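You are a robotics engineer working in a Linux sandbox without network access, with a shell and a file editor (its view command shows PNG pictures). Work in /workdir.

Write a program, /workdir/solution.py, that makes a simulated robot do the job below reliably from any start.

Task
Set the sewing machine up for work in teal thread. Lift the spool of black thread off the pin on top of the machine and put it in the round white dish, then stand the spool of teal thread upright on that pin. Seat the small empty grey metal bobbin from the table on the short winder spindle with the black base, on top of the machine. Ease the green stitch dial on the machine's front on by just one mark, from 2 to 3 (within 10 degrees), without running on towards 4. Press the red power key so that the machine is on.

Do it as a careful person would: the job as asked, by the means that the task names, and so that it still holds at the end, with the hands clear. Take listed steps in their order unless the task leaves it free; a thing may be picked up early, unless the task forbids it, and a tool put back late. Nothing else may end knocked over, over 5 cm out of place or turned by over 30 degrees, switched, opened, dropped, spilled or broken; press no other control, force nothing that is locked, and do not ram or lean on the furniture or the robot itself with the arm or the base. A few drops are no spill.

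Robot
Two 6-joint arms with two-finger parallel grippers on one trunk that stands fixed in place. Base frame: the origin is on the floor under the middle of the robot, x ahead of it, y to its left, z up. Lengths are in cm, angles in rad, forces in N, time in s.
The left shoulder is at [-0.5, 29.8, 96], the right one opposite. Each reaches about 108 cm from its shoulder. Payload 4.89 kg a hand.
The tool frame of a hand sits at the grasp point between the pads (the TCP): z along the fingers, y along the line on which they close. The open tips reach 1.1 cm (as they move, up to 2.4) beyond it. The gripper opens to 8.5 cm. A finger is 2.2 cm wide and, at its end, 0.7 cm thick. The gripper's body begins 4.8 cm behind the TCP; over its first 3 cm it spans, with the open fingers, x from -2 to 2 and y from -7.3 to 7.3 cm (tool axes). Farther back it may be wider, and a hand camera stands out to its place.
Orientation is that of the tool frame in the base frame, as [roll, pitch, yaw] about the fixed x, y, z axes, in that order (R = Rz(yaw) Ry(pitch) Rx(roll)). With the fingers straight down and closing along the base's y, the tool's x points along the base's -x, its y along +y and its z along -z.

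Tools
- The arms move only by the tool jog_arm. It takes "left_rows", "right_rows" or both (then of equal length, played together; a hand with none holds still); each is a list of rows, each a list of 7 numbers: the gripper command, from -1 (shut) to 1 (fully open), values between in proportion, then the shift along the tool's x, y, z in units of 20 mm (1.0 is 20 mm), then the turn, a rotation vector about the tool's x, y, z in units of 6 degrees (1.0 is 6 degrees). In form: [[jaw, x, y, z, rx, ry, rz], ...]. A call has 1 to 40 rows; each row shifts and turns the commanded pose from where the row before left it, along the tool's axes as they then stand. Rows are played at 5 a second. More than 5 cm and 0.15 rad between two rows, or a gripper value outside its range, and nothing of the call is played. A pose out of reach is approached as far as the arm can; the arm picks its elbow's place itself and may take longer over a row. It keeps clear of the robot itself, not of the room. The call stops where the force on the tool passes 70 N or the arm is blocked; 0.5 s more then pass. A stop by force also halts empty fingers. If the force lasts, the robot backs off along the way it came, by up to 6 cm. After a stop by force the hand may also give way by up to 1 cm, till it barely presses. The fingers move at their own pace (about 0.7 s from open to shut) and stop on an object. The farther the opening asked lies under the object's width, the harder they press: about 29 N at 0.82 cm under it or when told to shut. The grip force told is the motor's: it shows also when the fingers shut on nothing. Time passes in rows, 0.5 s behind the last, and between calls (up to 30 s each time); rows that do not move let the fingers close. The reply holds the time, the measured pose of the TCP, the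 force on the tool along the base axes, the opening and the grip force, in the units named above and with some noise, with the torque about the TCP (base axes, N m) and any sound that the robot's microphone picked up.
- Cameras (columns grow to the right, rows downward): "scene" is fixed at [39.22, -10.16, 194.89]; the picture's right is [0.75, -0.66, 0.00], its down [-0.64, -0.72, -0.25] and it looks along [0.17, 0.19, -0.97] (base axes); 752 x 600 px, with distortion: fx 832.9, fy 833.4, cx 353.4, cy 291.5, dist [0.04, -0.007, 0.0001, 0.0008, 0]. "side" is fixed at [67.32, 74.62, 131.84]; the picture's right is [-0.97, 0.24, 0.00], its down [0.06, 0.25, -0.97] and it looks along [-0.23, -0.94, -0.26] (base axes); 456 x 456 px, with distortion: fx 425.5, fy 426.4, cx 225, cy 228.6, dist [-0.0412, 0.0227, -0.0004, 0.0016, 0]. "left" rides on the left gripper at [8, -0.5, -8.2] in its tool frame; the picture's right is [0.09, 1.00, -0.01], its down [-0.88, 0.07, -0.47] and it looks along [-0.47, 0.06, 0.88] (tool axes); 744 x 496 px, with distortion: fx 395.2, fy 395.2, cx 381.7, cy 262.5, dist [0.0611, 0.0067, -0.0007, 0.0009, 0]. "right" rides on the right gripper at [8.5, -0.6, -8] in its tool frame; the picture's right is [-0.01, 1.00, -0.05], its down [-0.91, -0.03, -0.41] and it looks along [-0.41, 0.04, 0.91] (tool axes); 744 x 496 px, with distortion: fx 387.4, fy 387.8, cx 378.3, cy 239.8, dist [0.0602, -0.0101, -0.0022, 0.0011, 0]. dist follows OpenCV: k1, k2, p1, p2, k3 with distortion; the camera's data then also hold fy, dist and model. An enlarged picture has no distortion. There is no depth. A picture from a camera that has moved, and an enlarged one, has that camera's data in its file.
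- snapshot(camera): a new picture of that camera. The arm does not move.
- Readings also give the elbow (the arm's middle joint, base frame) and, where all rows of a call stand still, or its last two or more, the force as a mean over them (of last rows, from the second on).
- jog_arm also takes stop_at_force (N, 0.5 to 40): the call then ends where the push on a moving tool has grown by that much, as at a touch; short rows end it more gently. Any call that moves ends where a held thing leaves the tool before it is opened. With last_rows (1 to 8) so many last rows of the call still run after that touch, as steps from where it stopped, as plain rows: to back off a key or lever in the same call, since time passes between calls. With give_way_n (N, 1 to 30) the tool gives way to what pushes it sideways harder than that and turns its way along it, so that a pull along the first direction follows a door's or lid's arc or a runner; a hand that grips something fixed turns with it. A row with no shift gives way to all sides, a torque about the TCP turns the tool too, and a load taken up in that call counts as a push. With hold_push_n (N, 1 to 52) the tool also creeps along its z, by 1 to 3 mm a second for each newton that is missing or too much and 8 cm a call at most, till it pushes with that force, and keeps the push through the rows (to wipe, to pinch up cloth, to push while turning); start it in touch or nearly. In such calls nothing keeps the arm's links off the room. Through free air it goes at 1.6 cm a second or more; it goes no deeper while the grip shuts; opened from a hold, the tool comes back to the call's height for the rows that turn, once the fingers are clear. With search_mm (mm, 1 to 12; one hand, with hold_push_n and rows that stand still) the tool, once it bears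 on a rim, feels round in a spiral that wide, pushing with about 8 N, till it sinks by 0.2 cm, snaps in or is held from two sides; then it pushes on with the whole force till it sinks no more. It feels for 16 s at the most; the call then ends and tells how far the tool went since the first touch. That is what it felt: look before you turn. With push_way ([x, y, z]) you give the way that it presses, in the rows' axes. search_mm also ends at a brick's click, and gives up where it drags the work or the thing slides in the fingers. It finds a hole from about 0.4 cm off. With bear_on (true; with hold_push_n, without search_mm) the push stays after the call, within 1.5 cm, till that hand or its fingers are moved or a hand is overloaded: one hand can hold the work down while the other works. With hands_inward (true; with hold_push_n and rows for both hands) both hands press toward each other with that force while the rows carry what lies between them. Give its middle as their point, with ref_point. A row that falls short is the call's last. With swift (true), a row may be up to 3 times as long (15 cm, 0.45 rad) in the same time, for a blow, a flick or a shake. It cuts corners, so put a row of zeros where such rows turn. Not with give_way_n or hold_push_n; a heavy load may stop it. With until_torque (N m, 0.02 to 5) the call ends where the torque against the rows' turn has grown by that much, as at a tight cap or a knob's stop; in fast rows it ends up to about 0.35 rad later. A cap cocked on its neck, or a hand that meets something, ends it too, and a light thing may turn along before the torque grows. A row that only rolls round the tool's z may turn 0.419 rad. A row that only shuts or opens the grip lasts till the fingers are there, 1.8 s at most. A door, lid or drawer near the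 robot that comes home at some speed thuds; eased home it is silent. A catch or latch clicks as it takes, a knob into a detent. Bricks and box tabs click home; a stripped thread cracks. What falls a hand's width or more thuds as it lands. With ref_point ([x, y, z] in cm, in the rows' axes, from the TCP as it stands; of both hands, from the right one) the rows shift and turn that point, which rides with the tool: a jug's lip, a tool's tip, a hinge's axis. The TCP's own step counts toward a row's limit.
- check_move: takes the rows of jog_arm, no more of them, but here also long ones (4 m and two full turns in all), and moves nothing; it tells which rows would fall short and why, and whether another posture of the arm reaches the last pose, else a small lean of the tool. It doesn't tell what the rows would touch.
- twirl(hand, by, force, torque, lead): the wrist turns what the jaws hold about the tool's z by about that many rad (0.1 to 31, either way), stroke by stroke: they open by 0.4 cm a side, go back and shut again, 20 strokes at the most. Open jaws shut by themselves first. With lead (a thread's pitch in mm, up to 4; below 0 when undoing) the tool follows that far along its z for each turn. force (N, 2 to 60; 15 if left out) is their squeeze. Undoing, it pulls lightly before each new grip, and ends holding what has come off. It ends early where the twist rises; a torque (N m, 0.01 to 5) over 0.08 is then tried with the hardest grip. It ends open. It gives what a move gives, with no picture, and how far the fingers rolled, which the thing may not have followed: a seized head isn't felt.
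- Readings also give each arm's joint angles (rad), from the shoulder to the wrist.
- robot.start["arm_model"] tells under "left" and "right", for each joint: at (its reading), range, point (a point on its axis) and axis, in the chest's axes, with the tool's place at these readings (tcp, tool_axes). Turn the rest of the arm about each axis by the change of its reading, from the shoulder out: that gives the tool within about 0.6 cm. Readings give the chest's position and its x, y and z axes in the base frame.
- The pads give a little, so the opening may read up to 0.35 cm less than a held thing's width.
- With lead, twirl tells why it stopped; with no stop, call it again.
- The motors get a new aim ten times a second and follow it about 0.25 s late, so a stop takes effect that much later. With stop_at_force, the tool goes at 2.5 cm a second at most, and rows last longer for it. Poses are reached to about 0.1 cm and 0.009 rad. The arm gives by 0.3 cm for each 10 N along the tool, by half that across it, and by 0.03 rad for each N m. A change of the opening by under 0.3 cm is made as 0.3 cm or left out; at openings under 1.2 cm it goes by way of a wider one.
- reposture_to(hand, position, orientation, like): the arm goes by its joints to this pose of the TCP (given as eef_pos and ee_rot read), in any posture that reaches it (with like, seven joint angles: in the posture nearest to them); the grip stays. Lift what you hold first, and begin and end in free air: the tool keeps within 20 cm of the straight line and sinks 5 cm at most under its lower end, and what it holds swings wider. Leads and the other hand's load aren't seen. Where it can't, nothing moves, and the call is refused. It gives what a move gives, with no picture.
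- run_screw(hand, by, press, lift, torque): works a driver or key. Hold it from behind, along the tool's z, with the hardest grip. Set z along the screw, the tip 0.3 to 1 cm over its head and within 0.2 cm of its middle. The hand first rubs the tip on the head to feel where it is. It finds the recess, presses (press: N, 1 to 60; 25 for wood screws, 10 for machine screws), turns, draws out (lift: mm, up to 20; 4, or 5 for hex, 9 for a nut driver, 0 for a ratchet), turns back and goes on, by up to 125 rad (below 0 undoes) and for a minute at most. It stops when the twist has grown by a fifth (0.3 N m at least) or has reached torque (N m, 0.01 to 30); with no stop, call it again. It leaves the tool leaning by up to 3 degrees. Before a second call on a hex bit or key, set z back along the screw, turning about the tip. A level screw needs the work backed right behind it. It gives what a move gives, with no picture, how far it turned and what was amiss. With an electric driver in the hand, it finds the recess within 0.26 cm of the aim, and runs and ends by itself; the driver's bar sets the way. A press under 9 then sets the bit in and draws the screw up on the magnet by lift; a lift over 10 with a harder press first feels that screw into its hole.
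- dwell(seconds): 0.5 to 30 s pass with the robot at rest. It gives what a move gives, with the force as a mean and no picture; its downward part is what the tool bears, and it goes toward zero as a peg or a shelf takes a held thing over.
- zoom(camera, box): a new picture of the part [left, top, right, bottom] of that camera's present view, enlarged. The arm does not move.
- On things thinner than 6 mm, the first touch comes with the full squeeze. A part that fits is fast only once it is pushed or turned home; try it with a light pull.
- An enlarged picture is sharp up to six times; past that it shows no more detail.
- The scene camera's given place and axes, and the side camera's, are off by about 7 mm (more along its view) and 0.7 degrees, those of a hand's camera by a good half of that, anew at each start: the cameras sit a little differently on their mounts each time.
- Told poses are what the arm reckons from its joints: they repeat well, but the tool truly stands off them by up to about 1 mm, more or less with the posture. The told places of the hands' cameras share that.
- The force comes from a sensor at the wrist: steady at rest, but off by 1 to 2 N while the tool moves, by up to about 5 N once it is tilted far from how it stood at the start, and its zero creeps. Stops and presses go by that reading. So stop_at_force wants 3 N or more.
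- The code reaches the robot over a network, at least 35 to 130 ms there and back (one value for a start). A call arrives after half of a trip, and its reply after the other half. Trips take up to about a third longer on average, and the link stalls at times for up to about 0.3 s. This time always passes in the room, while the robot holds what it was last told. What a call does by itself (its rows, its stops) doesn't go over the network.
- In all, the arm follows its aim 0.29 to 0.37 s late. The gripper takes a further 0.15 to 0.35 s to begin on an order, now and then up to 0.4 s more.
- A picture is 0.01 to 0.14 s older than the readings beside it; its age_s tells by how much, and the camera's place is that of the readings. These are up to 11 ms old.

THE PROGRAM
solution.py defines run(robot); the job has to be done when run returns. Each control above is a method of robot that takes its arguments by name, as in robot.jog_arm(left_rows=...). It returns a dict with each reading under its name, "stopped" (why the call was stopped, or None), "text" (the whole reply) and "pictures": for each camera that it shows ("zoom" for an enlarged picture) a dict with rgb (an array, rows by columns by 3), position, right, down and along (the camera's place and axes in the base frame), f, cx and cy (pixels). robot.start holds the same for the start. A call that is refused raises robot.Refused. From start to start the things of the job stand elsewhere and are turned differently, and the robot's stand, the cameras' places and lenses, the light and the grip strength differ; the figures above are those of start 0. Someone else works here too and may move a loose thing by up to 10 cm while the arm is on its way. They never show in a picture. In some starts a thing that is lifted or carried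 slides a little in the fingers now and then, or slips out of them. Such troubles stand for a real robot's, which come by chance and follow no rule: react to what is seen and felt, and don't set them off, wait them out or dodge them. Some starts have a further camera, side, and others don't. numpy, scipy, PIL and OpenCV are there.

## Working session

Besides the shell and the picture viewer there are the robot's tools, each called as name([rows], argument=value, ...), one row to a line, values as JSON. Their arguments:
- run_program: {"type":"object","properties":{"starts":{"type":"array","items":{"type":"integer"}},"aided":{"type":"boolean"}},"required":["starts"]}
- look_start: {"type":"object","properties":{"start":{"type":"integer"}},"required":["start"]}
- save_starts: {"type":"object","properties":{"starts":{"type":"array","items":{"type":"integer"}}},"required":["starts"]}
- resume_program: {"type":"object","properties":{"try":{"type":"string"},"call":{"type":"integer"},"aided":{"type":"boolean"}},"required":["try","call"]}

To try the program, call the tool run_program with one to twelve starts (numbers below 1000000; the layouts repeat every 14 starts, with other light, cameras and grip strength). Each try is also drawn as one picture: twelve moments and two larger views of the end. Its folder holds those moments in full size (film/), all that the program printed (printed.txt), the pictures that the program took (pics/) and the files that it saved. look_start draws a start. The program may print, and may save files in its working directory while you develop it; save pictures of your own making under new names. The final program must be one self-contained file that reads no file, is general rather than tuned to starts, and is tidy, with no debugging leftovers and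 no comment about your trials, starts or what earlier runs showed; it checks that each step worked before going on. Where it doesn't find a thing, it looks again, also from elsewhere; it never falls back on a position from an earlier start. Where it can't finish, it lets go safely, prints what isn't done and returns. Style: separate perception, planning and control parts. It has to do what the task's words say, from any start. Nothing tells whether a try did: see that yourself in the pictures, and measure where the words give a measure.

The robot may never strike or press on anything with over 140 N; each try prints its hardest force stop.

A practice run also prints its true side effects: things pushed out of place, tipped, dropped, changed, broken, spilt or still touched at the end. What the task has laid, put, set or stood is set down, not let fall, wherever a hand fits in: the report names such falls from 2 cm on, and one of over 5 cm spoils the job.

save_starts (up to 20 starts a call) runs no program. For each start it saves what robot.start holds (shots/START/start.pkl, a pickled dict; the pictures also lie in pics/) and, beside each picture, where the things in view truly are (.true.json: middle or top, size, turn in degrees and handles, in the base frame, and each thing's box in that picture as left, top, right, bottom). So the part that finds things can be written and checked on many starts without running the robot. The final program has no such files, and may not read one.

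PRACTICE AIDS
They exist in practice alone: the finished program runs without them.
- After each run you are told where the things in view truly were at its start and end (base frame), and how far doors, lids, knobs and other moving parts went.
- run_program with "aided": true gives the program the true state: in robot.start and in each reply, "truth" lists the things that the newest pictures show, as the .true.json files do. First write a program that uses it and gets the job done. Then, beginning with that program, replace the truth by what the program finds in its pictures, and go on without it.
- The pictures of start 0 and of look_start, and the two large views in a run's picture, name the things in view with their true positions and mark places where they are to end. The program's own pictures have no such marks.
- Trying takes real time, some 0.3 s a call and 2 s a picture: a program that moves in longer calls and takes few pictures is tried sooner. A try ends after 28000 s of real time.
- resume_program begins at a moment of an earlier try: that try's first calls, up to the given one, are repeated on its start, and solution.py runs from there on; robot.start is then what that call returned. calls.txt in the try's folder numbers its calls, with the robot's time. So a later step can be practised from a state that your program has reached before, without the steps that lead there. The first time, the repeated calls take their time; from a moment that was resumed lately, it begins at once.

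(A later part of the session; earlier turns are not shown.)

```bash
cd /workdir && ls -la . src dev runs && cat src/00_head.py src/10_view.py
```

```text
.:
total 48
drwxr-xr-x  8 agent agent  4096 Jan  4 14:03 .
drwxr-xr-x 22 root  root   4096 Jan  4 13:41 ..
drwxr-xr-x  2 agent agent  4096 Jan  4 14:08 dev
drwxr-xr-x  2 agent agent  4096 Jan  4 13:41 pics
drwxr-xr-x  6 agent agent  4096 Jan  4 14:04 runs
drwxr-xr-x 42 agent agent  4096 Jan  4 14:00 shots
-rw-r--r--  1 agent agent 12806 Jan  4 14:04 solution.py
drwxr-xr-x  2 agent agent  4096 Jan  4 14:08 src
drwxr-xr-x  3 agent agent  4096 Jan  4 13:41 start0

dev:
total 5688
drwxr-xr-x 2 agent agent    4096 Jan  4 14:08 .
drwxr-xr-x 8 agent agent    4096 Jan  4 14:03 ..
-rw-r--r-- 1 agent agent    2682 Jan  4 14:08 common.py
-rw-r--r-- 1 agent agent     278 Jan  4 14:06 corr0.pkl
-rw-r--r-- 1 agent agent    2666 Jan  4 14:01 lib0.py
-rw-r--r-- 1 agent agent 3052847 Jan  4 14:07 m1.png
-rw-r--r-- 1 agent agent 2710605 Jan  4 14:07 m2.png
-rw-r--r-- 1 agent agent     731 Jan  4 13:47 mont.py
-rw-r--r-- 1 agent agent    1416 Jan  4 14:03 rect.py
-rw-r--r-- 1 agent agent     822 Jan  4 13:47 summ.py
-rw-r--r-- 1 agent agent    2517 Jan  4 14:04 survey_tail.py
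-rw-r--r-- 1 agent agent     677 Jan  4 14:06 t1.py
-rw-r--r-- 1 agent agent    2356 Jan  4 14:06 t2.py
-rw-r--r-- 1 agent agent    1732 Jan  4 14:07 t3.py
-rw-r--r-- 1 agent agent    1918 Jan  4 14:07 t4.py
-rw-r--r-- 1 agent agent     891 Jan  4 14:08 t5.py

runs:
total 24
drwxr-xr-x 6 agent agent 4096 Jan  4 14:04 .
drwxr-xr-x 8 agent agent 4096 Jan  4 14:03 ..
drwxr-xr-x 4 agent agent 4096 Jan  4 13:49 002_start0
drwxr-xr-x 4 agent agent 4096 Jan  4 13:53 003_start0
drwxr-xr-x 4 agent agent 4096 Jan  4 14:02 005_start0
drwxr-xr-x 4 agent agent 4096 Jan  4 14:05 006_start0

src:
total 48
drwxr-xr-x 2 agent agent  4096 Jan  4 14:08 .
drwxr-xr-x 8 agent agent  4096 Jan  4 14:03 ..
-rw-r--r-- 1 agent agent  3291 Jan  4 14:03 00_head.py
-rw-r--r-- 1 agent agent 12325 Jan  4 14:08 10_view.py
-rw-r--r-- 1 agent agent  8860 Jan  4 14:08 12_find.py
-rw-r--r-- 1 agent agent  4332 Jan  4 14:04 20_kin.py
"""Set a sewing machine up for work in teal thread.

The steps: black spool into the dish, teal spool onto the pin, bobbin onto the
winder spindle, stitch dial from 2 to 3, power on.

The file has five parts: geometry, perception, planning, control and the job.
Lengths are in cm, angles in rad and forces in N; poses are 4 x 4 matrices.
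"""
import itertools
from collections import namedtuple
from dataclasses import dataclass, replace
from functools import cached_property

import cv2
import numpy as np
from scipy import ndimage
from scipy.spatial.transform import Rotation


class Trouble(Exception):
    """Something was not found, cannot be reached or did not go as planned."""


# =============================================================================
# Geometry
# =============================================================================

X, Y, Z = np.eye(3)
DEG = np.pi / 180


def unit(vectors):
    return vectors / np.maximum(np.linalg.norm(vectors, axis=-1, keepdims=True), 1e-12)


def shift(offset):
    """The pose(s) of a pure shift."""
    offset = np.asarray(offset, float)
    poses = np.tile(np.eye(4), offset.shape[:-1] + (1, 1))
    poses[..., :3, 3] = offset
    return poses


def turn(axis, angle=1.0):
    """The pose(s) of a pure turn about an axis through the origin."""
    vectors = np.multiply.outer(np.nan_to_num(angle), axis)
    poses = shift(np.zeros_like(vectors))
    matrices = Rotation.from_rotvec(vectors.reshape(-1, 3)).as_matrix()
    poses[..., :3, :3] = matrices.reshape(vectors.shape + (3,))
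    return poses


def inverse(pose):
    return np.linalg.inv(pose)


def apply(pose, points):
    """Points of a frame, given in the frame that its pose refers to."""
    return np.asarray(points, float) @ pose[:3, :3].T + pose[:3, 3]


def origin(pose):
    return pose[..., :3, 3]


def turn_vector(pose):
    return Rotation.from_matrix(pose[:3, :3]).as_rotvec()


def gap(first, second):
    """The distance and the angle between two poses."""
    step = inverse(first) @ second
    return np.linalg.norm(origin(step)), np.linalg.norm(turn_vector(step))


def between(first, second, part):
    """The pose that lies a part of the straight way from one pose to another."""
    pose = first @ turn(turn_vector(inverse(first) @ second), part)
    pose[:3, 3] = origin(first) + part * (origin(second) - origin(first))
    return pose


def pose_from_axes(position, x_axis, y_axis, z_axis):
    pose = shift(position)
    pose[:3, :3] = Rotation.from_matrix(np.column_stack([x_axis, y_axis, z_axis])).as_matrix()
    return pose


def angle_about(axis, first, second):
    """The turn about an axis that brings one direction nearest to another."""
    cosine = np.sum(first * second, -1) - (first @ axis) * (second @ axis)
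    return np.arctan2(np.cross(first, second) @ axis, cosine)


def wrap(angle, middle=0.0):
    return (angle - middle + np.pi) % (2 * np.pi) - np.pi + middle


def grid(*ranges):
    """All combinations of the values, one to a row."""
    return np.stack(np.meshgrid(*ranges, indexing="ij"), -1).reshape(-1, len(ranges)).astype(float)


def span(reach, step):
    """Even steps from -reach to reach that include zero."""
    count = int(np.ceil(reach / step - 1e-9))
    return np.arange(-count, count + 1) * step


# =============================================================================
# Perception: pictures, and fitting known shapes to their edges
# =============================================================================

Drum = namedtuple("Drum", "radius low high")  # a cylinder about the z axis
Box = namedtuple("Box", "low high")           # two opposite corners


def slab_crossing(start, way, low, high):
    """Where the lines start + t * way enter and leave the range from low to high."""
    way = np.where(abs(way) < 1e-9, 1e-9, way)
    first, second = (low - start) / way, (high - start) / way
    return np.minimum(first, second), np.maximum(first, second)


def hidden_by_drum(points, eye, drum, skin=0.012):
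    way = eye - points
    enter, leave = slab_crossing(points[:, 2], way[:, 2], drum.low + skin, drum.high - skin)
    length = np.maximum(np.sum(way[:, :2] ** 2, 1), 1e-12)
    nearest = -np.sum(points[:, :2] * way[:, :2], 1) / length
    outside = (np.sum(points[:, :2] ** 2, 1) - (drum.radius - skin) ** 2) / length
    half = np.sqrt(np.maximum(nearest ** 2 - outside, 0))
    return np.minimum(leave, nearest + half) > np.maximum(np.maximum(enter, nearest - half), 0)


def hidden_by_box(points, eye, box):
    enter, leave = slab_crossing(points, eye - points, np.array(box.low), np.array(box.high))
    return np.minimum(leave.min(1), 1) > np.maximum(enter.max(1), 0)


@dataclass(frozen=True)
class Shape:
    """A turned part: drums on a common z axis, a hole through them, and straight edges."""
    drums: tuple
    bore: float = 0.0
    lines: tuple = ()

    @property
    def radius(self):
        return max(drum.radius for drum in self.drums)

    @property
    def low(self):
        return min(drum.low for drum in self.drums)

    @property
    def high(self):
        return max(drum.high for drum in self.drums)

    def outline(self, eye):
        """Points on the edges that show from an eye, and the edges' directions there."""
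        spacing = self.radius / 10
        rims = [(drum.radius, z) for drum in self.drums for z in {drum.low, drum.high}]
        rims += [(self.bore, z) for z in {self.low, self.high} if self.bore]
        lines = [np.array(line, float) for line in self.lines]
        distance, bearing = np.hypot(*eye[:2]), np.arctan2(eye[1], eye[0])
        for drum, side in itertools.product(self.drums, (-1, 1)):
            if distance > drum.radius:
                angle = bearing + side * np.arccos(drum.radius / distance)
                foot = drum.radius * (np.cos(angle) * X + np.sin(angle) * Y)
                lines.append(np.array([foot + drum.low * Z, foot + drum.high * Z]))
        points, ways = [], []
        for radius, z in rims:
            count = max(32, int(2 * np.pi * radius / spacing))
            angles = np.linspace(0, 2 * np.pi, count, endpoint=False)[:, None]
            spokes = np.cos(angles) * X + np.sin(angles) * Y
            points.append(radius * spokes + z * Z)
            ways.append(np.cross(Z, spokes))
        for start, end in lines:
            count = int(np.linalg.norm(np.cross(end - start, unit(eye - start))) / spacing)
            points.append(start + (np.arange(count)[:, None] + 0.5) / max(count, 1) * (end - start))
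            ways.append(np.tile(unit(end - start), (count, 1)))
        points, ways = np.vstack(points), np.vstack(ways)
        shown = ~np.any([hidden_by_drum(points, eye, drum) for drum in self.drums], 0)
        return points[shown], ways[shown]


def camera_pose(picture):
    return pose_from_axes(*(picture[key] for key in ("position", "right", "down", "along")))


def sample(image, pixels):
    """An image's values at pixel places of any array shape; zero outside the image."""
    flat = np.clip(pixels, -1e4, 1e4).reshape(-1, 2).astype(np.float32)
    padded = np.pad(flat, ((0, 1024 - len(flat) % 1024), (0, 0))).reshape(-1, 1024, 2)
    values = cv2.remap(image, padded, None, cv2.INTER_LINEAR).reshape((-1,) + image.shape[2:])
    return values[:len(flat)].reshape(pixels.shape[:-1] + image.shape[2:])


def blur(image, sigma):
    return cv2.GaussianBlur(np.asarray(image, np.float32), (0, 0), sigma)


class View:
    """A picture with the pose of its camera. Screens are (pose, box) pairs that hide things."""

    def __init__(self, picture, correction=np.eye(4), screens=()):
        self.rgb = np.asarray(picture["rgb"], np.float32)
        self.size = np.array(self.rgb.shape[1::-1])
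        self.pose = camera_pose(picture) @ correction
        self.from_base = inverse(self.pose)
        self.focal = np.array([picture["f"], picture.get("fy", picture["f"])], float)
        self.centre = np.array([picture["cx"], picture["cy"]], float)
        self.distortion = np.array(picture.get("dist", np.zeros(5)), float)
        self.screens = screens
        self.fields = {}

    @property
    def eye(self):
        return origin(self.pose)

    def project(self, points):
        local = apply(self.from_base, points)
        x, y = np.moveaxis(np.clip(local[..., :2] / np.maximum(local[..., 2:], 1e-3), -9, 9), -1, 0)
        k1, k2, p1, p2, k3 = self.distortion
        square = np.minimum(x * x + y * y, 2.0)
        radial = 1 + square * (k1 + square * (k2 + square * k3))
        bent = [x * radial + 2 * p1 * x * y + p2 * (square + 2 * x * x),
                y * radial + p1 * (square + 2 * y * y) + 2 * p2 * x * y]
        return np.stack(bent, -1) * self.focal + self.centre

    def scale(self, point):
        """Pixels to a cm at a point."""
        return self.focal[0] / max(apply(self.from_base, point)[2], 1.0)

    def shows(self, points):
        pixels = self.project(points)
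        shown = np.all((pixels > 2) & (pixels < self.size - 3), -1)
        for pose, box in self.screens:
            into = inverse(pose)
            shown &= ~hidden_by_box(apply(into, points), apply(into, self.eye), box)
        return shown

    def colours(self, points):
        return sample(self.smooth, self.project(points))

    @cached_property
    def smooth(self):
        return blur(self.rgb, 1.0)

    @cached_property
    def slopes(self):
        return [cv2.Sobel(self.smooth, cv2.CV_32F, dx, 1 - dx, scale=1 / 8) for dx in (1, 0)]

    @cached_property
    def grain(self):
        """The slope from which on an edge stands out of the picture's noise."""
        across, down = self.slopes
        steepness = np.sqrt(np.mean(across ** 2 + down ** 2, 2))
        return max(0.6, 3.0 * float(np.percentile(steepness, 35)))

    @cached_property
    def edges(self):
        """Thin edges as vectors at twice their normal's angle, so that their sign drops out."""
        across, down = self.slopes
        doubled = np.dstack([np.mean(across ** 2 - down ** 2, 2), np.mean(2 * across * down, 2)])
        power = np.linalg.norm(doubled, axis=2)
        angle = np.arctan2(doubled[..., 1], doubled[..., 0]) / 2
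        normals = np.dstack([np.cos(angle), np.sin(angle)])
        pixels = np.dstack(np.meshgrid(*map(np.arange, self.size)))
        crest = (power >= sample(power, pixels + normals)) & (power > sample(power, pixels - normals))
        return doubled * (crest * power / (power ** 2 + self.grain ** 4))[..., None]

    def edge_field(self, width):
        """The edges spread over a width in pixels, 1 on a clear edge."""
        sigma = 2 ** (round(2 * np.log2(max(width, 0.8))) / 2)
        if sigma not in self.fields:
            self.fields[sigma] = blur(self.edges, sigma) * float(np.sqrt(2 * np.pi) * sigma)
        return self.fields[sigma]

    def trace(self, shape, pose):
        """A shape's edge points (in its frame), their normals in the picture, and which show."""
        points, ways = shape.outline(apply(inverse(pose), self.eye))
        placed = apply(pose, points)
        along = unit(self.project(apply(pose, points + 0.01 * ways)) - self.project(placed))
        return points, along[:, ::-1] * (1, -1), self.shows(placed)

    def nearest_edges(self, pixels, normals, reach):
        """How far along each normal the likeliest edge lies (pixels); NaN where there is none."""
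        steps = span(reach + 1, 0.5)
        places = pixels[:, None] + steps[:, None] * normals[:, None]
        across, down = (sample(slope, places) for slope in self.slopes)
        outward = across * normals[:, :1, None] + down * normals[:, 1:, None]
        steep = np.sqrt(np.mean(outward ** 2, 2))
        square_on = steep ** 2 > 0.75 * np.mean(across ** 2 + down ** 2, 2)
        before, at, after = steep[:, :-2], steep[:, 1:-1], steep[:, 2:]
        peak = (at >= before) & (at > after) & (at > self.grain) & square_on[:, 1:-1]
        offsets = steps[1:-1] + 0.25 * peak * (after - before) / np.maximum(2 * at - before - after, 1e-6)
        merit = (peak & (abs(offsets) <= reach)) * at / (at + 2 * self.grain)
        merit = merit * np.exp(-(offsets / reach) ** 2)
        rows, best = np.arange(len(pixels)), merit.argmax(1)
        return np.where(merit[rows, best] > 0, offsets[rows, best], np.nan)


def search(view, shape, poses, offsets, step, keep=1, least=0.0):
    """Of the poses, each shifted by the offsets, the few whose outlines lie best on edges."""
    found = []
    for pose in poses:
        points, normals, _ = view.trace(shape, pose)
        field = view.edge_field(0.6 * step * view.scale(origin(pose)))
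        x, y = normals.T
        pixels = view.project(apply(pose, points) + offsets[:, None])
        agreement = np.sum(sample(field, pixels) * np.column_stack([x * x - y * y, 2 * x * y]), 2)
        scores = np.clip(agreement, -0.2, 1).mean(1)
        for _ in range(keep):
            best = scores.argmax()
            found.append((scores[best], shift(offsets[best]) @ pose))
            scores[np.linalg.norm(offsets - offsets[best], axis=1) < 2.5 * step] = -1
    found.sort(key=lambda entry: -entry[0])
    return [pose for score, pose in found[:keep] if score > least]


Fit = namedtuple("Fit", "pose quality")


def refine(view, shape, place, spread, reach):
    """Fit a shape to the edges within reach of its outline.

    place(values) gives the shape's pose, and spread tells how far each value may
    stray from zero. The quality is the part of the outline that ends on an edge.
    """
    spread = np.asarray(spread, float)
    values = np.zeros(len(spread))
    scale = view.scale(origin(place(values)))
    close = max(0.022 * shape.radius, 1.1 / scale)

    def match(width):
        pose = place(values)
        points, normals, shown = view.trace(shape, pose)
        pixels = view.project(apply(pose, points))
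        offsets = view.nearest_edges(pixels, normals, width * scale)
        met = shown & np.isfinite(offsets)
        targets = np.sum(pixels * normals, 1) + offsets
        return points[met], normals[met], targets[met], met.sum() / max(shown.sum(), 0.6 * len(met))

    def misses(trial):
        return (np.sum(view.project(apply(place(trial), points)) * normals, 1) - targets) / scale

    for width in np.geomspace(max(reach, 2 * close), 1.5 * close, 5):
        points, normals, targets, _ = match(width)
        for _ in range(3):
            miss = misses(values)
            slopes = np.column_stack([(misses(values + step) - miss) / 1e-4
                                      for step in 1e-4 * np.eye(len(values))])
            weighted = slopes.T / (1 + (3 * miss / width) ** 2) / width ** 2
            values -= np.linalg.solve(weighted @ slopes + np.diag(spread ** -2),
                                      weighted @ miss + values / spread ** 2)
    return Fit(place(values), match(close)[3])


def best_fit(fits):
    return max(fits, key=lambda fit: fit.quality, default=Fit(np.eye(4), 0.0))


def locate(view, shape, pose, reach, spread=1.0):
    """Find a shape of known orientation within reach of a pose; its size gives its distance."""
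    step = shape.radius / 10
    ray = unit(origin(pose) - view.eye)
    across = unit(np.cross(view.pose[:3, 1], ray))
    offsets = grid(span(reach, step), span(reach, step)) @ np.array([across, np.cross(ray, across)])
    depths = [shift(depth * ray) @ pose for depth in span(reach, min(reach, 1.5))]
    return best_fit(refine(view, shape, lambda values: shift(values) @ start, [spread] * 3, 2 * step)
                    for start in search(view, shape, depths, offsets, step, keep=3))
```

```bash
cd /workdir && cat src/12_find.py src/20_kin.py
```

```text
# =============================================================================
# Perception: the things of the job
# =============================================================================

def reel(radius, height, flange, core, bore):
    half = height / 2
    return Shape((Drum(radius, -half, flange - half), Drum(core, flange - half, half - flange),
                  Drum(radius, half - flange, half)), bore)


Loose = namedtuple("Loose", "name shape colour")
SPOOL = reel(radius=1.54, height=5.0, flange=0.3, core=1.41, bore=0.41)
BLACK_SPOOL = Loose("black spool", SPOOL, "dark")
TEAL_SPOOL = Loose("teal spool", SPOOL, "teal")
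BOBBIN = Loose("bobbin", reel(radius=1.02, height=1.15, flange=0.125, core=0.43, bore=0.31), None)
DISH = Loose("dish", Shape((Drum(6.0, 3.4, 3.4),)), "light")  # its rim, seen from its foot
DISH_FLOOR = 0.7

# The machine's frame: the origin lies where the winder spindle leaves its base,
# x points from the front to the back, y toward the needle and z up.
Part = namedtuple("Part", "name shape pose height")
FACING_FRONT = turn(Y, -90 * DEG)
WINDER = Part("winder spindle", Shape((Drum(1.185, -0.43, 0),)), np.eye(4), 1.7)
PIN = Part("spool pin", Shape((Drum(1.68, -0.15, 0),)), shift((2.5, 8.0, 0.17)), 5.0)
DIAL = Part("stitch dial", Shape((Drum(2.4, 0.1, 0.6),)),
            shift((-6.3, -0.2, -6.64)) @ FACING_FRONT, 2.02)
POWER_KEY = Part("power key", Shape((Drum(0.92, 0, 0.58),)),
                 shift((-6.3, -3.3, -15.24)) @ FACING_FRONT, 0.65)
DIAL_RIDGE = 0.8
DIAL_MARKS = {1: -90 * DEG, 2: -30 * DEG, 3: 30 * DEG, 4: 90 * DEG}  # clockwise from the top
MACHINE_FOOT = -27.43
MACHINE_BED = Box((-8.5, -6.5, MACHINE_FOOT), (8.5, 32.5, -20.1))
MACHINE_BODY = (MACHINE_BED,
                Box((-6.3, -6.3, -20.1), (6.3, 5.3, -0.45)),   # pillar
                Box((-4.6, 5.3, -8.5), (4.9, 20.5, 0.0)),      # arm
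                Box((-5.4, 20.3, -14.0), (5.6, 29.5, 0.5)),    # head
                Box((-3.6, -9.1, -9.9), (4.2, -6.3, -2.0)))    # handwheel


def ramp(values, low, high):
    return np.clip((values - low) / (high - low), 0, 1)


def colour_classes(rgb, white):
    """How well colours fit each name, from 0 to 1, given the picture's white."""
    red, green, blue = np.moveaxis((rgb + 3) / (white + 3), -1, 0)
    level = (red + green + blue) / 3
    cool, leafy = (green - red) / (green + red), (green - blue) / (green + blue)
    return {"light": ramp(level, 0.45, 0.65) * ramp(abs(cool), 0.09, 0.05),
            "dark": ramp(level, 0.42, 0.28) * ramp(abs(cool), 0.3, 0.2),
            "green": ramp(cool, 0.04, 0.1) * ramp(leafy, -0.04, -0.01) * ramp(level, 0.2, 0.3),
            "teal": ramp(cool, 0.15, 0.3) * ramp(abs(leafy), 0.25, 0.15),
            "red": ramp(cool, -0.12, -0.25)}


def white_of(view):
    return np.percentile(view.rgb[::4, ::4], 85, axis=(0, 1)).astype(np.float32)


def machine_swatches():
    """Patches of the machine's surface as (colour, points, outward normal, weight)."""
    ring = apply_turns(2.2 * X - 0.45 * Z, 8)
    return [("green", grid((-4.2, 0, 4.2), (21.3, 25, 28.7), [0.4]), Z, 2),
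            ("green", grid([-5.2], (21.5, 28.5), (-12.5, -7, -1.5)), -X, 1),
            ("green", grid((-1, 0.3, 1.6), [-7.6], [-2.3]), Z, 1),
            ("green", grid([-7.3], (-1.4, 1), (-7.8, -5.4)), -X, 1),
            ("light", grid((-3, 0, 3), (13, 19), [0]), Z, 1),
            ("light", grid((-4.5, 4.5), (-4.5, 3.5), [-0.45]), Z, 1),
            ("light", grid([-6.3], (-4, 3.5), (-12.5, -2.5)), -X, 1),
            ("light", grid([-4.6], (8, 19), (-7, -1.5)), -X, 1),
            ("light", ring, Z, 1),
            ("dark", apply_turns(0.75 * X, 6), Z, 2),
            ("red", grid([-6.9], [-3.3], [-15.2]), -X, 1)]


def apply_turns(point, count):
    """A point repeated evenly round the z axis."""
    return turn(Z, np.arange(count) * 2 * np.pi / count)[:, :3, :3] @ point


def find_machine(views):
    """The machine's rough pose: the one for which its colours match the pictures best."""
    maps = [colour_classes(view.rgb, white_of(view)) for view in views]

    def score(states, softness):
        poses = shift(states[:, :3]) @ turn(Z, states[:, 3])
        total = np.zeros(len(poses))
        for view, classes in zip(views, maps):
            sigma = softness * view.scale(states[:, :3].mean(0))
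            soft = {name: blur(image, sigma) for name, image in classes.items()}
            for colour, points, normal, weight in machine_swatches():
                placed = points @ poses[:, :3, :3].swapaxes(1, 2) + origin(poses)[:, None]
                facing = np.sum(poses[:, :3, :3] @ normal * unit(view.eye - placed[:, 0]), 1)
                match = sample(soft[colour], view.project(placed)).mean(1)
                total += weight * ramp(facing, 0, 0.2) * match
        return total

    def improve(state):
        for step in (1.0, 1.0, 0.5, 0.25):
            states = state + grid(*[span(2 * step, step)] * 3, span(4 * step, 2 * step) * DEG)
            scores = score(states, 0.25 + 0.25 * step)
            state = states[scores.argmax()]
        return Fit(shift(state[:3]) @ turn(Z, state[3]), scores.max())

    states = grid(np.arange(40, 100, 2.5), span(40, 2.5), np.arange(95, 120, 4), span(36, 12) * DEG)
    return best_fit(map(improve, states[np.argsort(-score(states, 1.0))[:4]]))


def machine_screens(machine):
    return [(machine, box) for box in MACHINE_BODY]


def resting_poses(thing, lying):
    """The ways in which a thing rests on a spot of the table."""
    if thing is DISH:
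        return [np.diag([size, size, 1, 1]) for size in 1 + span(0.15, 0.05)]
    if lying:
        return list(shift(thing.shape.radius * Z) @ turn(Z, np.arange(0, 180, 12) * DEG) @ FACING_FRONT)
    return [shift(-thing.shape.low * Z)]


def refine_resting(view, thing, pose, reach):
    """Fit a thing that rests on the table, or a dish of unknown width."""
    def place(values):
        if thing is DISH:
            return shift((*values[:2], 0)) @ pose @ np.diag([1 + values[2], 1 + values[2], 1, 1])
        return shift(origin(pose) + (*values[:2], 0)) @ turn(Z, values[2]) @ shift(-origin(pose)) @ pose
    return refine(view, thing.shape, place, (1, 1, 0.3), reach)


def likeness(view, white, thing, pose):
    """How well the colours round a pose suit the thing, from 0 to 1."""
    def part_of(colour, points):
        points = points[view.shows(points)]
        return colour_classes(view.colours(points), white)[colour].mean() if len(points) else 0.5

    shape, eye = thing.shape, apply(inverse(pose), view.eye)
    around = origin(pose) + apply_turns((shape.radius + 2) * X, 16)
    fit = ramp(part_of("light", around), 0.0, 0.3)
    if thing is DISH:
        inside = np.vstack([apply_turns(part * shape.radius * X + shape.high * Z, 12) for part in (0.5, 0.8)])
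        return fit * ramp(part_of("light", apply(pose, inside)), 0.3, 0.7)
    face = np.sign(eye[2]) * shape.high * Z
    if abs(unit(eye - face)[2]) > 0.5:
        hole, flange = (np.median(view.colours(apply(pose, apply_turns(radius * X + face, 8))))
                        for radius in (0.3 * shape.bore, 0.65 * shape.radius))
        fit *= 0.5 + 0.5 * ramp(hole / (flange + 1), 0.95, 0.8)
    if thing.colour and abs(unit(eye)[2]) < 0.98:
        core = shape.drums[1]
        side = core.radius * unit(eye * (1, 1, 0)) + np.outer((-0.5, -0.25, 0), face)
        fit *= 0.2 + 0.8 * ramp(part_of(thing.colour, apply(pose, side)), 0.0, 0.5)
    return fit


def find_resting(view, thing, machine, middle, reach, lying=False):
    """Candidates for a thing on the table within reach of a point, the likeliest first."""
    tile = 8.0
    step = min(thing.shape.radius / 5, 0.3)
    offsets = grid(span(tile / 2, step), span(tile / 2, step), [0])
    foot = np.append(middle[:2], origin(machine)[2] + MACHINE_FOOT)
    white, fits = white_of(view), []
    for spot in foot + grid(span(reach - tile / 2, tile), span(reach - tile / 2, tile), [0]):
        if not view.shows(spot + offsets[::7]).any():
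            continue
        poses = [shift(spot) @ pose for pose in resting_poses(thing, lying)]
        for start in search(view, thing.shape, poses, offsets, step, keep=2, least=0.15):
            fit = refine_resting(view, thing, start, 1.5 * step)
            if box_distance(apply(inverse(machine), origin(fit.pose)), MACHINE_BED) > 0:
                fits.append(Fit(fit.pose, fit.quality * likeness(view, white, thing, fit.pose)))
    fits.sort(key=lambda fit: -fit.quality)
    return [fit for i, fit in enumerate(fits)
            if all(np.linalg.norm(origin(fit.pose - other.pose)) > 1.5 for other in fits[:i])]


def box_distance(points, box):
    beyond = np.maximum(np.array(box.low) - points, points - np.array(box.high))
    return np.linalg.norm(np.maximum(beyond, 0), axis=-1) + np.minimum(beyond.max(-1), 0)


# =============================================================================
# Planning: the arms
# =============================================================================

class Kinematics:
    """One arm: a pan joint, three parallel joints and a wrist with two crossing axes."""

    LIMIT_MARGIN = 0.08
    LEAST_BEND = 0.35  # keeps the elbow and the wrist away from their straight postures

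    def __init__(self, model, chest):
        self.used = [i for i, axis in enumerate(model["axis"]) if any(axis)]
        self.limits = np.array(model["range"], float)[self.used]
        self.points = apply(chest, np.array(model["point"])[self.used])
        self.axes = unit(np.array(model["axis"])[self.used] @ chest[:3, :3].T)
        tool = chest @ pose_from_axes(model["tcp"], *model["tool_axes"])
        to_zero = self.links(-np.array(model["at"])[self.used])
        self.points = np.array([apply(link, point) for link, point in zip(to_zero, self.points)])
        self.axes = np.array([link[:3, :3] @ axis for link, axis in zip(to_zero, self.axes)])
        self.tool = to_zero[-1] @ tool
        # The last joint's point is moved to where the wrist's two axes cross.
        self.points[5] += self.axes[5] * ((self.points[4] - self.points[5]) @ self.axes[5])

    def joint(self, index, angle):
        point = self.points[index]
        return shift(point) @ turn(self.axes[index], angle) @ shift(-point)

    def links(self, angles):
        """How each link has moved from the zero posture."""
        steps = (self.joint(i, angles[..., i]) for i in range(6))
        return list(itertools.accumulate(steps, np.matmul))

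    def forward(self, angles):
        return self.links(angles)[-1] @ self.tool

    def solve(self, tools):
        """Joint angles (elbow up) for an array of tool poses; NaN where out of reach."""
        points, axes = self.points, self.axes
        across = axes[1]
        moved = tools @ inverse(self.tool)
        wrist = moved[:, :3, :3] @ points[5] + origin(moved) - points[0]
        sine = (points[5] - points[0]) @ across / np.linalg.norm(np.cross(axes[0], wrist), axis=1)
        ahead = np.sign(np.cross(across, axes[0]) @ X)
        pan = wrap(angle_about(axes[0], across, wrist) + ahead * np.arccos(np.clip(sine, -1, 1)))

        moved = self.joint(0, -pan) @ moved
        roll_axis = moved[:, :3, :3] @ axes[5]
        swing = np.arccos(np.clip(roll_axis @ across * np.sign(axes[5] @ across), -1, 1))
        pitch = angle_about(across, turn(axes[4], swing)[:, :3, :3] @ axes[5], roll_axis)
        rest = turn(axes[4], -swing) @ turn(across, -pitch) @ moved
        roll = angle_about(axes[5], axes[4], rest[:, :3, :3] @ axes[4])

        moved = moved @ self.joint(5, -roll) @ self.joint(4, -swing)
        in_plane = np.eye(3) - np.outer(across, across)
        reach = (moved[:, :3, :3] @ points[3] + origin(moved) - points[1]) @ in_plane
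        upper, fore = (points[2] - points[1]) @ in_plane, (points[3] - points[2]) @ in_plane
        cosine = (np.sum(reach ** 2, 1) - upper @ upper - fore @ fore) / (2 * upper @ fore)
        elbow = np.arccos(np.clip(cosine, -1, 1))
        lift = angle_about(across, upper + turn(axes[2], elbow)[:, :3, :3] @ fore, reach)
        nod = (pitch - lift - elbow * np.sign(axes[2] @ across)) * np.sign(axes[3] @ across)

        angles = np.column_stack([pan, lift, elbow, wrap(nod, self.limits[3].mean()), swing, roll])
        inside = np.minimum(angles - self.limits[:, 0], self.limits[:, 1] - angles).min(1)
        bend = np.minimum(elbow, np.minimum(swing, np.pi - swing))
        angles[(inside < self.LIMIT_MARGIN) | (bend < self.LEAST_BEND) | (abs(sine) > 0.6)] = np.nan
        return angles

    def spheres(self, angles):
        """Spheres that cover the forearm and the wrist: centres for each posture, and radii."""
        links = self.links(angles)
        elbow, first, second, third = (
            links[i][:, :3, :3] @ self.points[i] + origin(links[i]) for i in range(2, 6))
        tubes = [(elbow, first, np.linspace(0.2, 1.0, 9)),
                 (first, second, np.linspace(-0.17, 1.0, 5)),
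                 (second, third, np.linspace(-0.22, 0.7, 4))]
        centres = np.stack([a + part * (b - a) for a, b, parts in tubes for part in parts], 1)
        return centres, np.full(centres.shape[1], 4.6)
```

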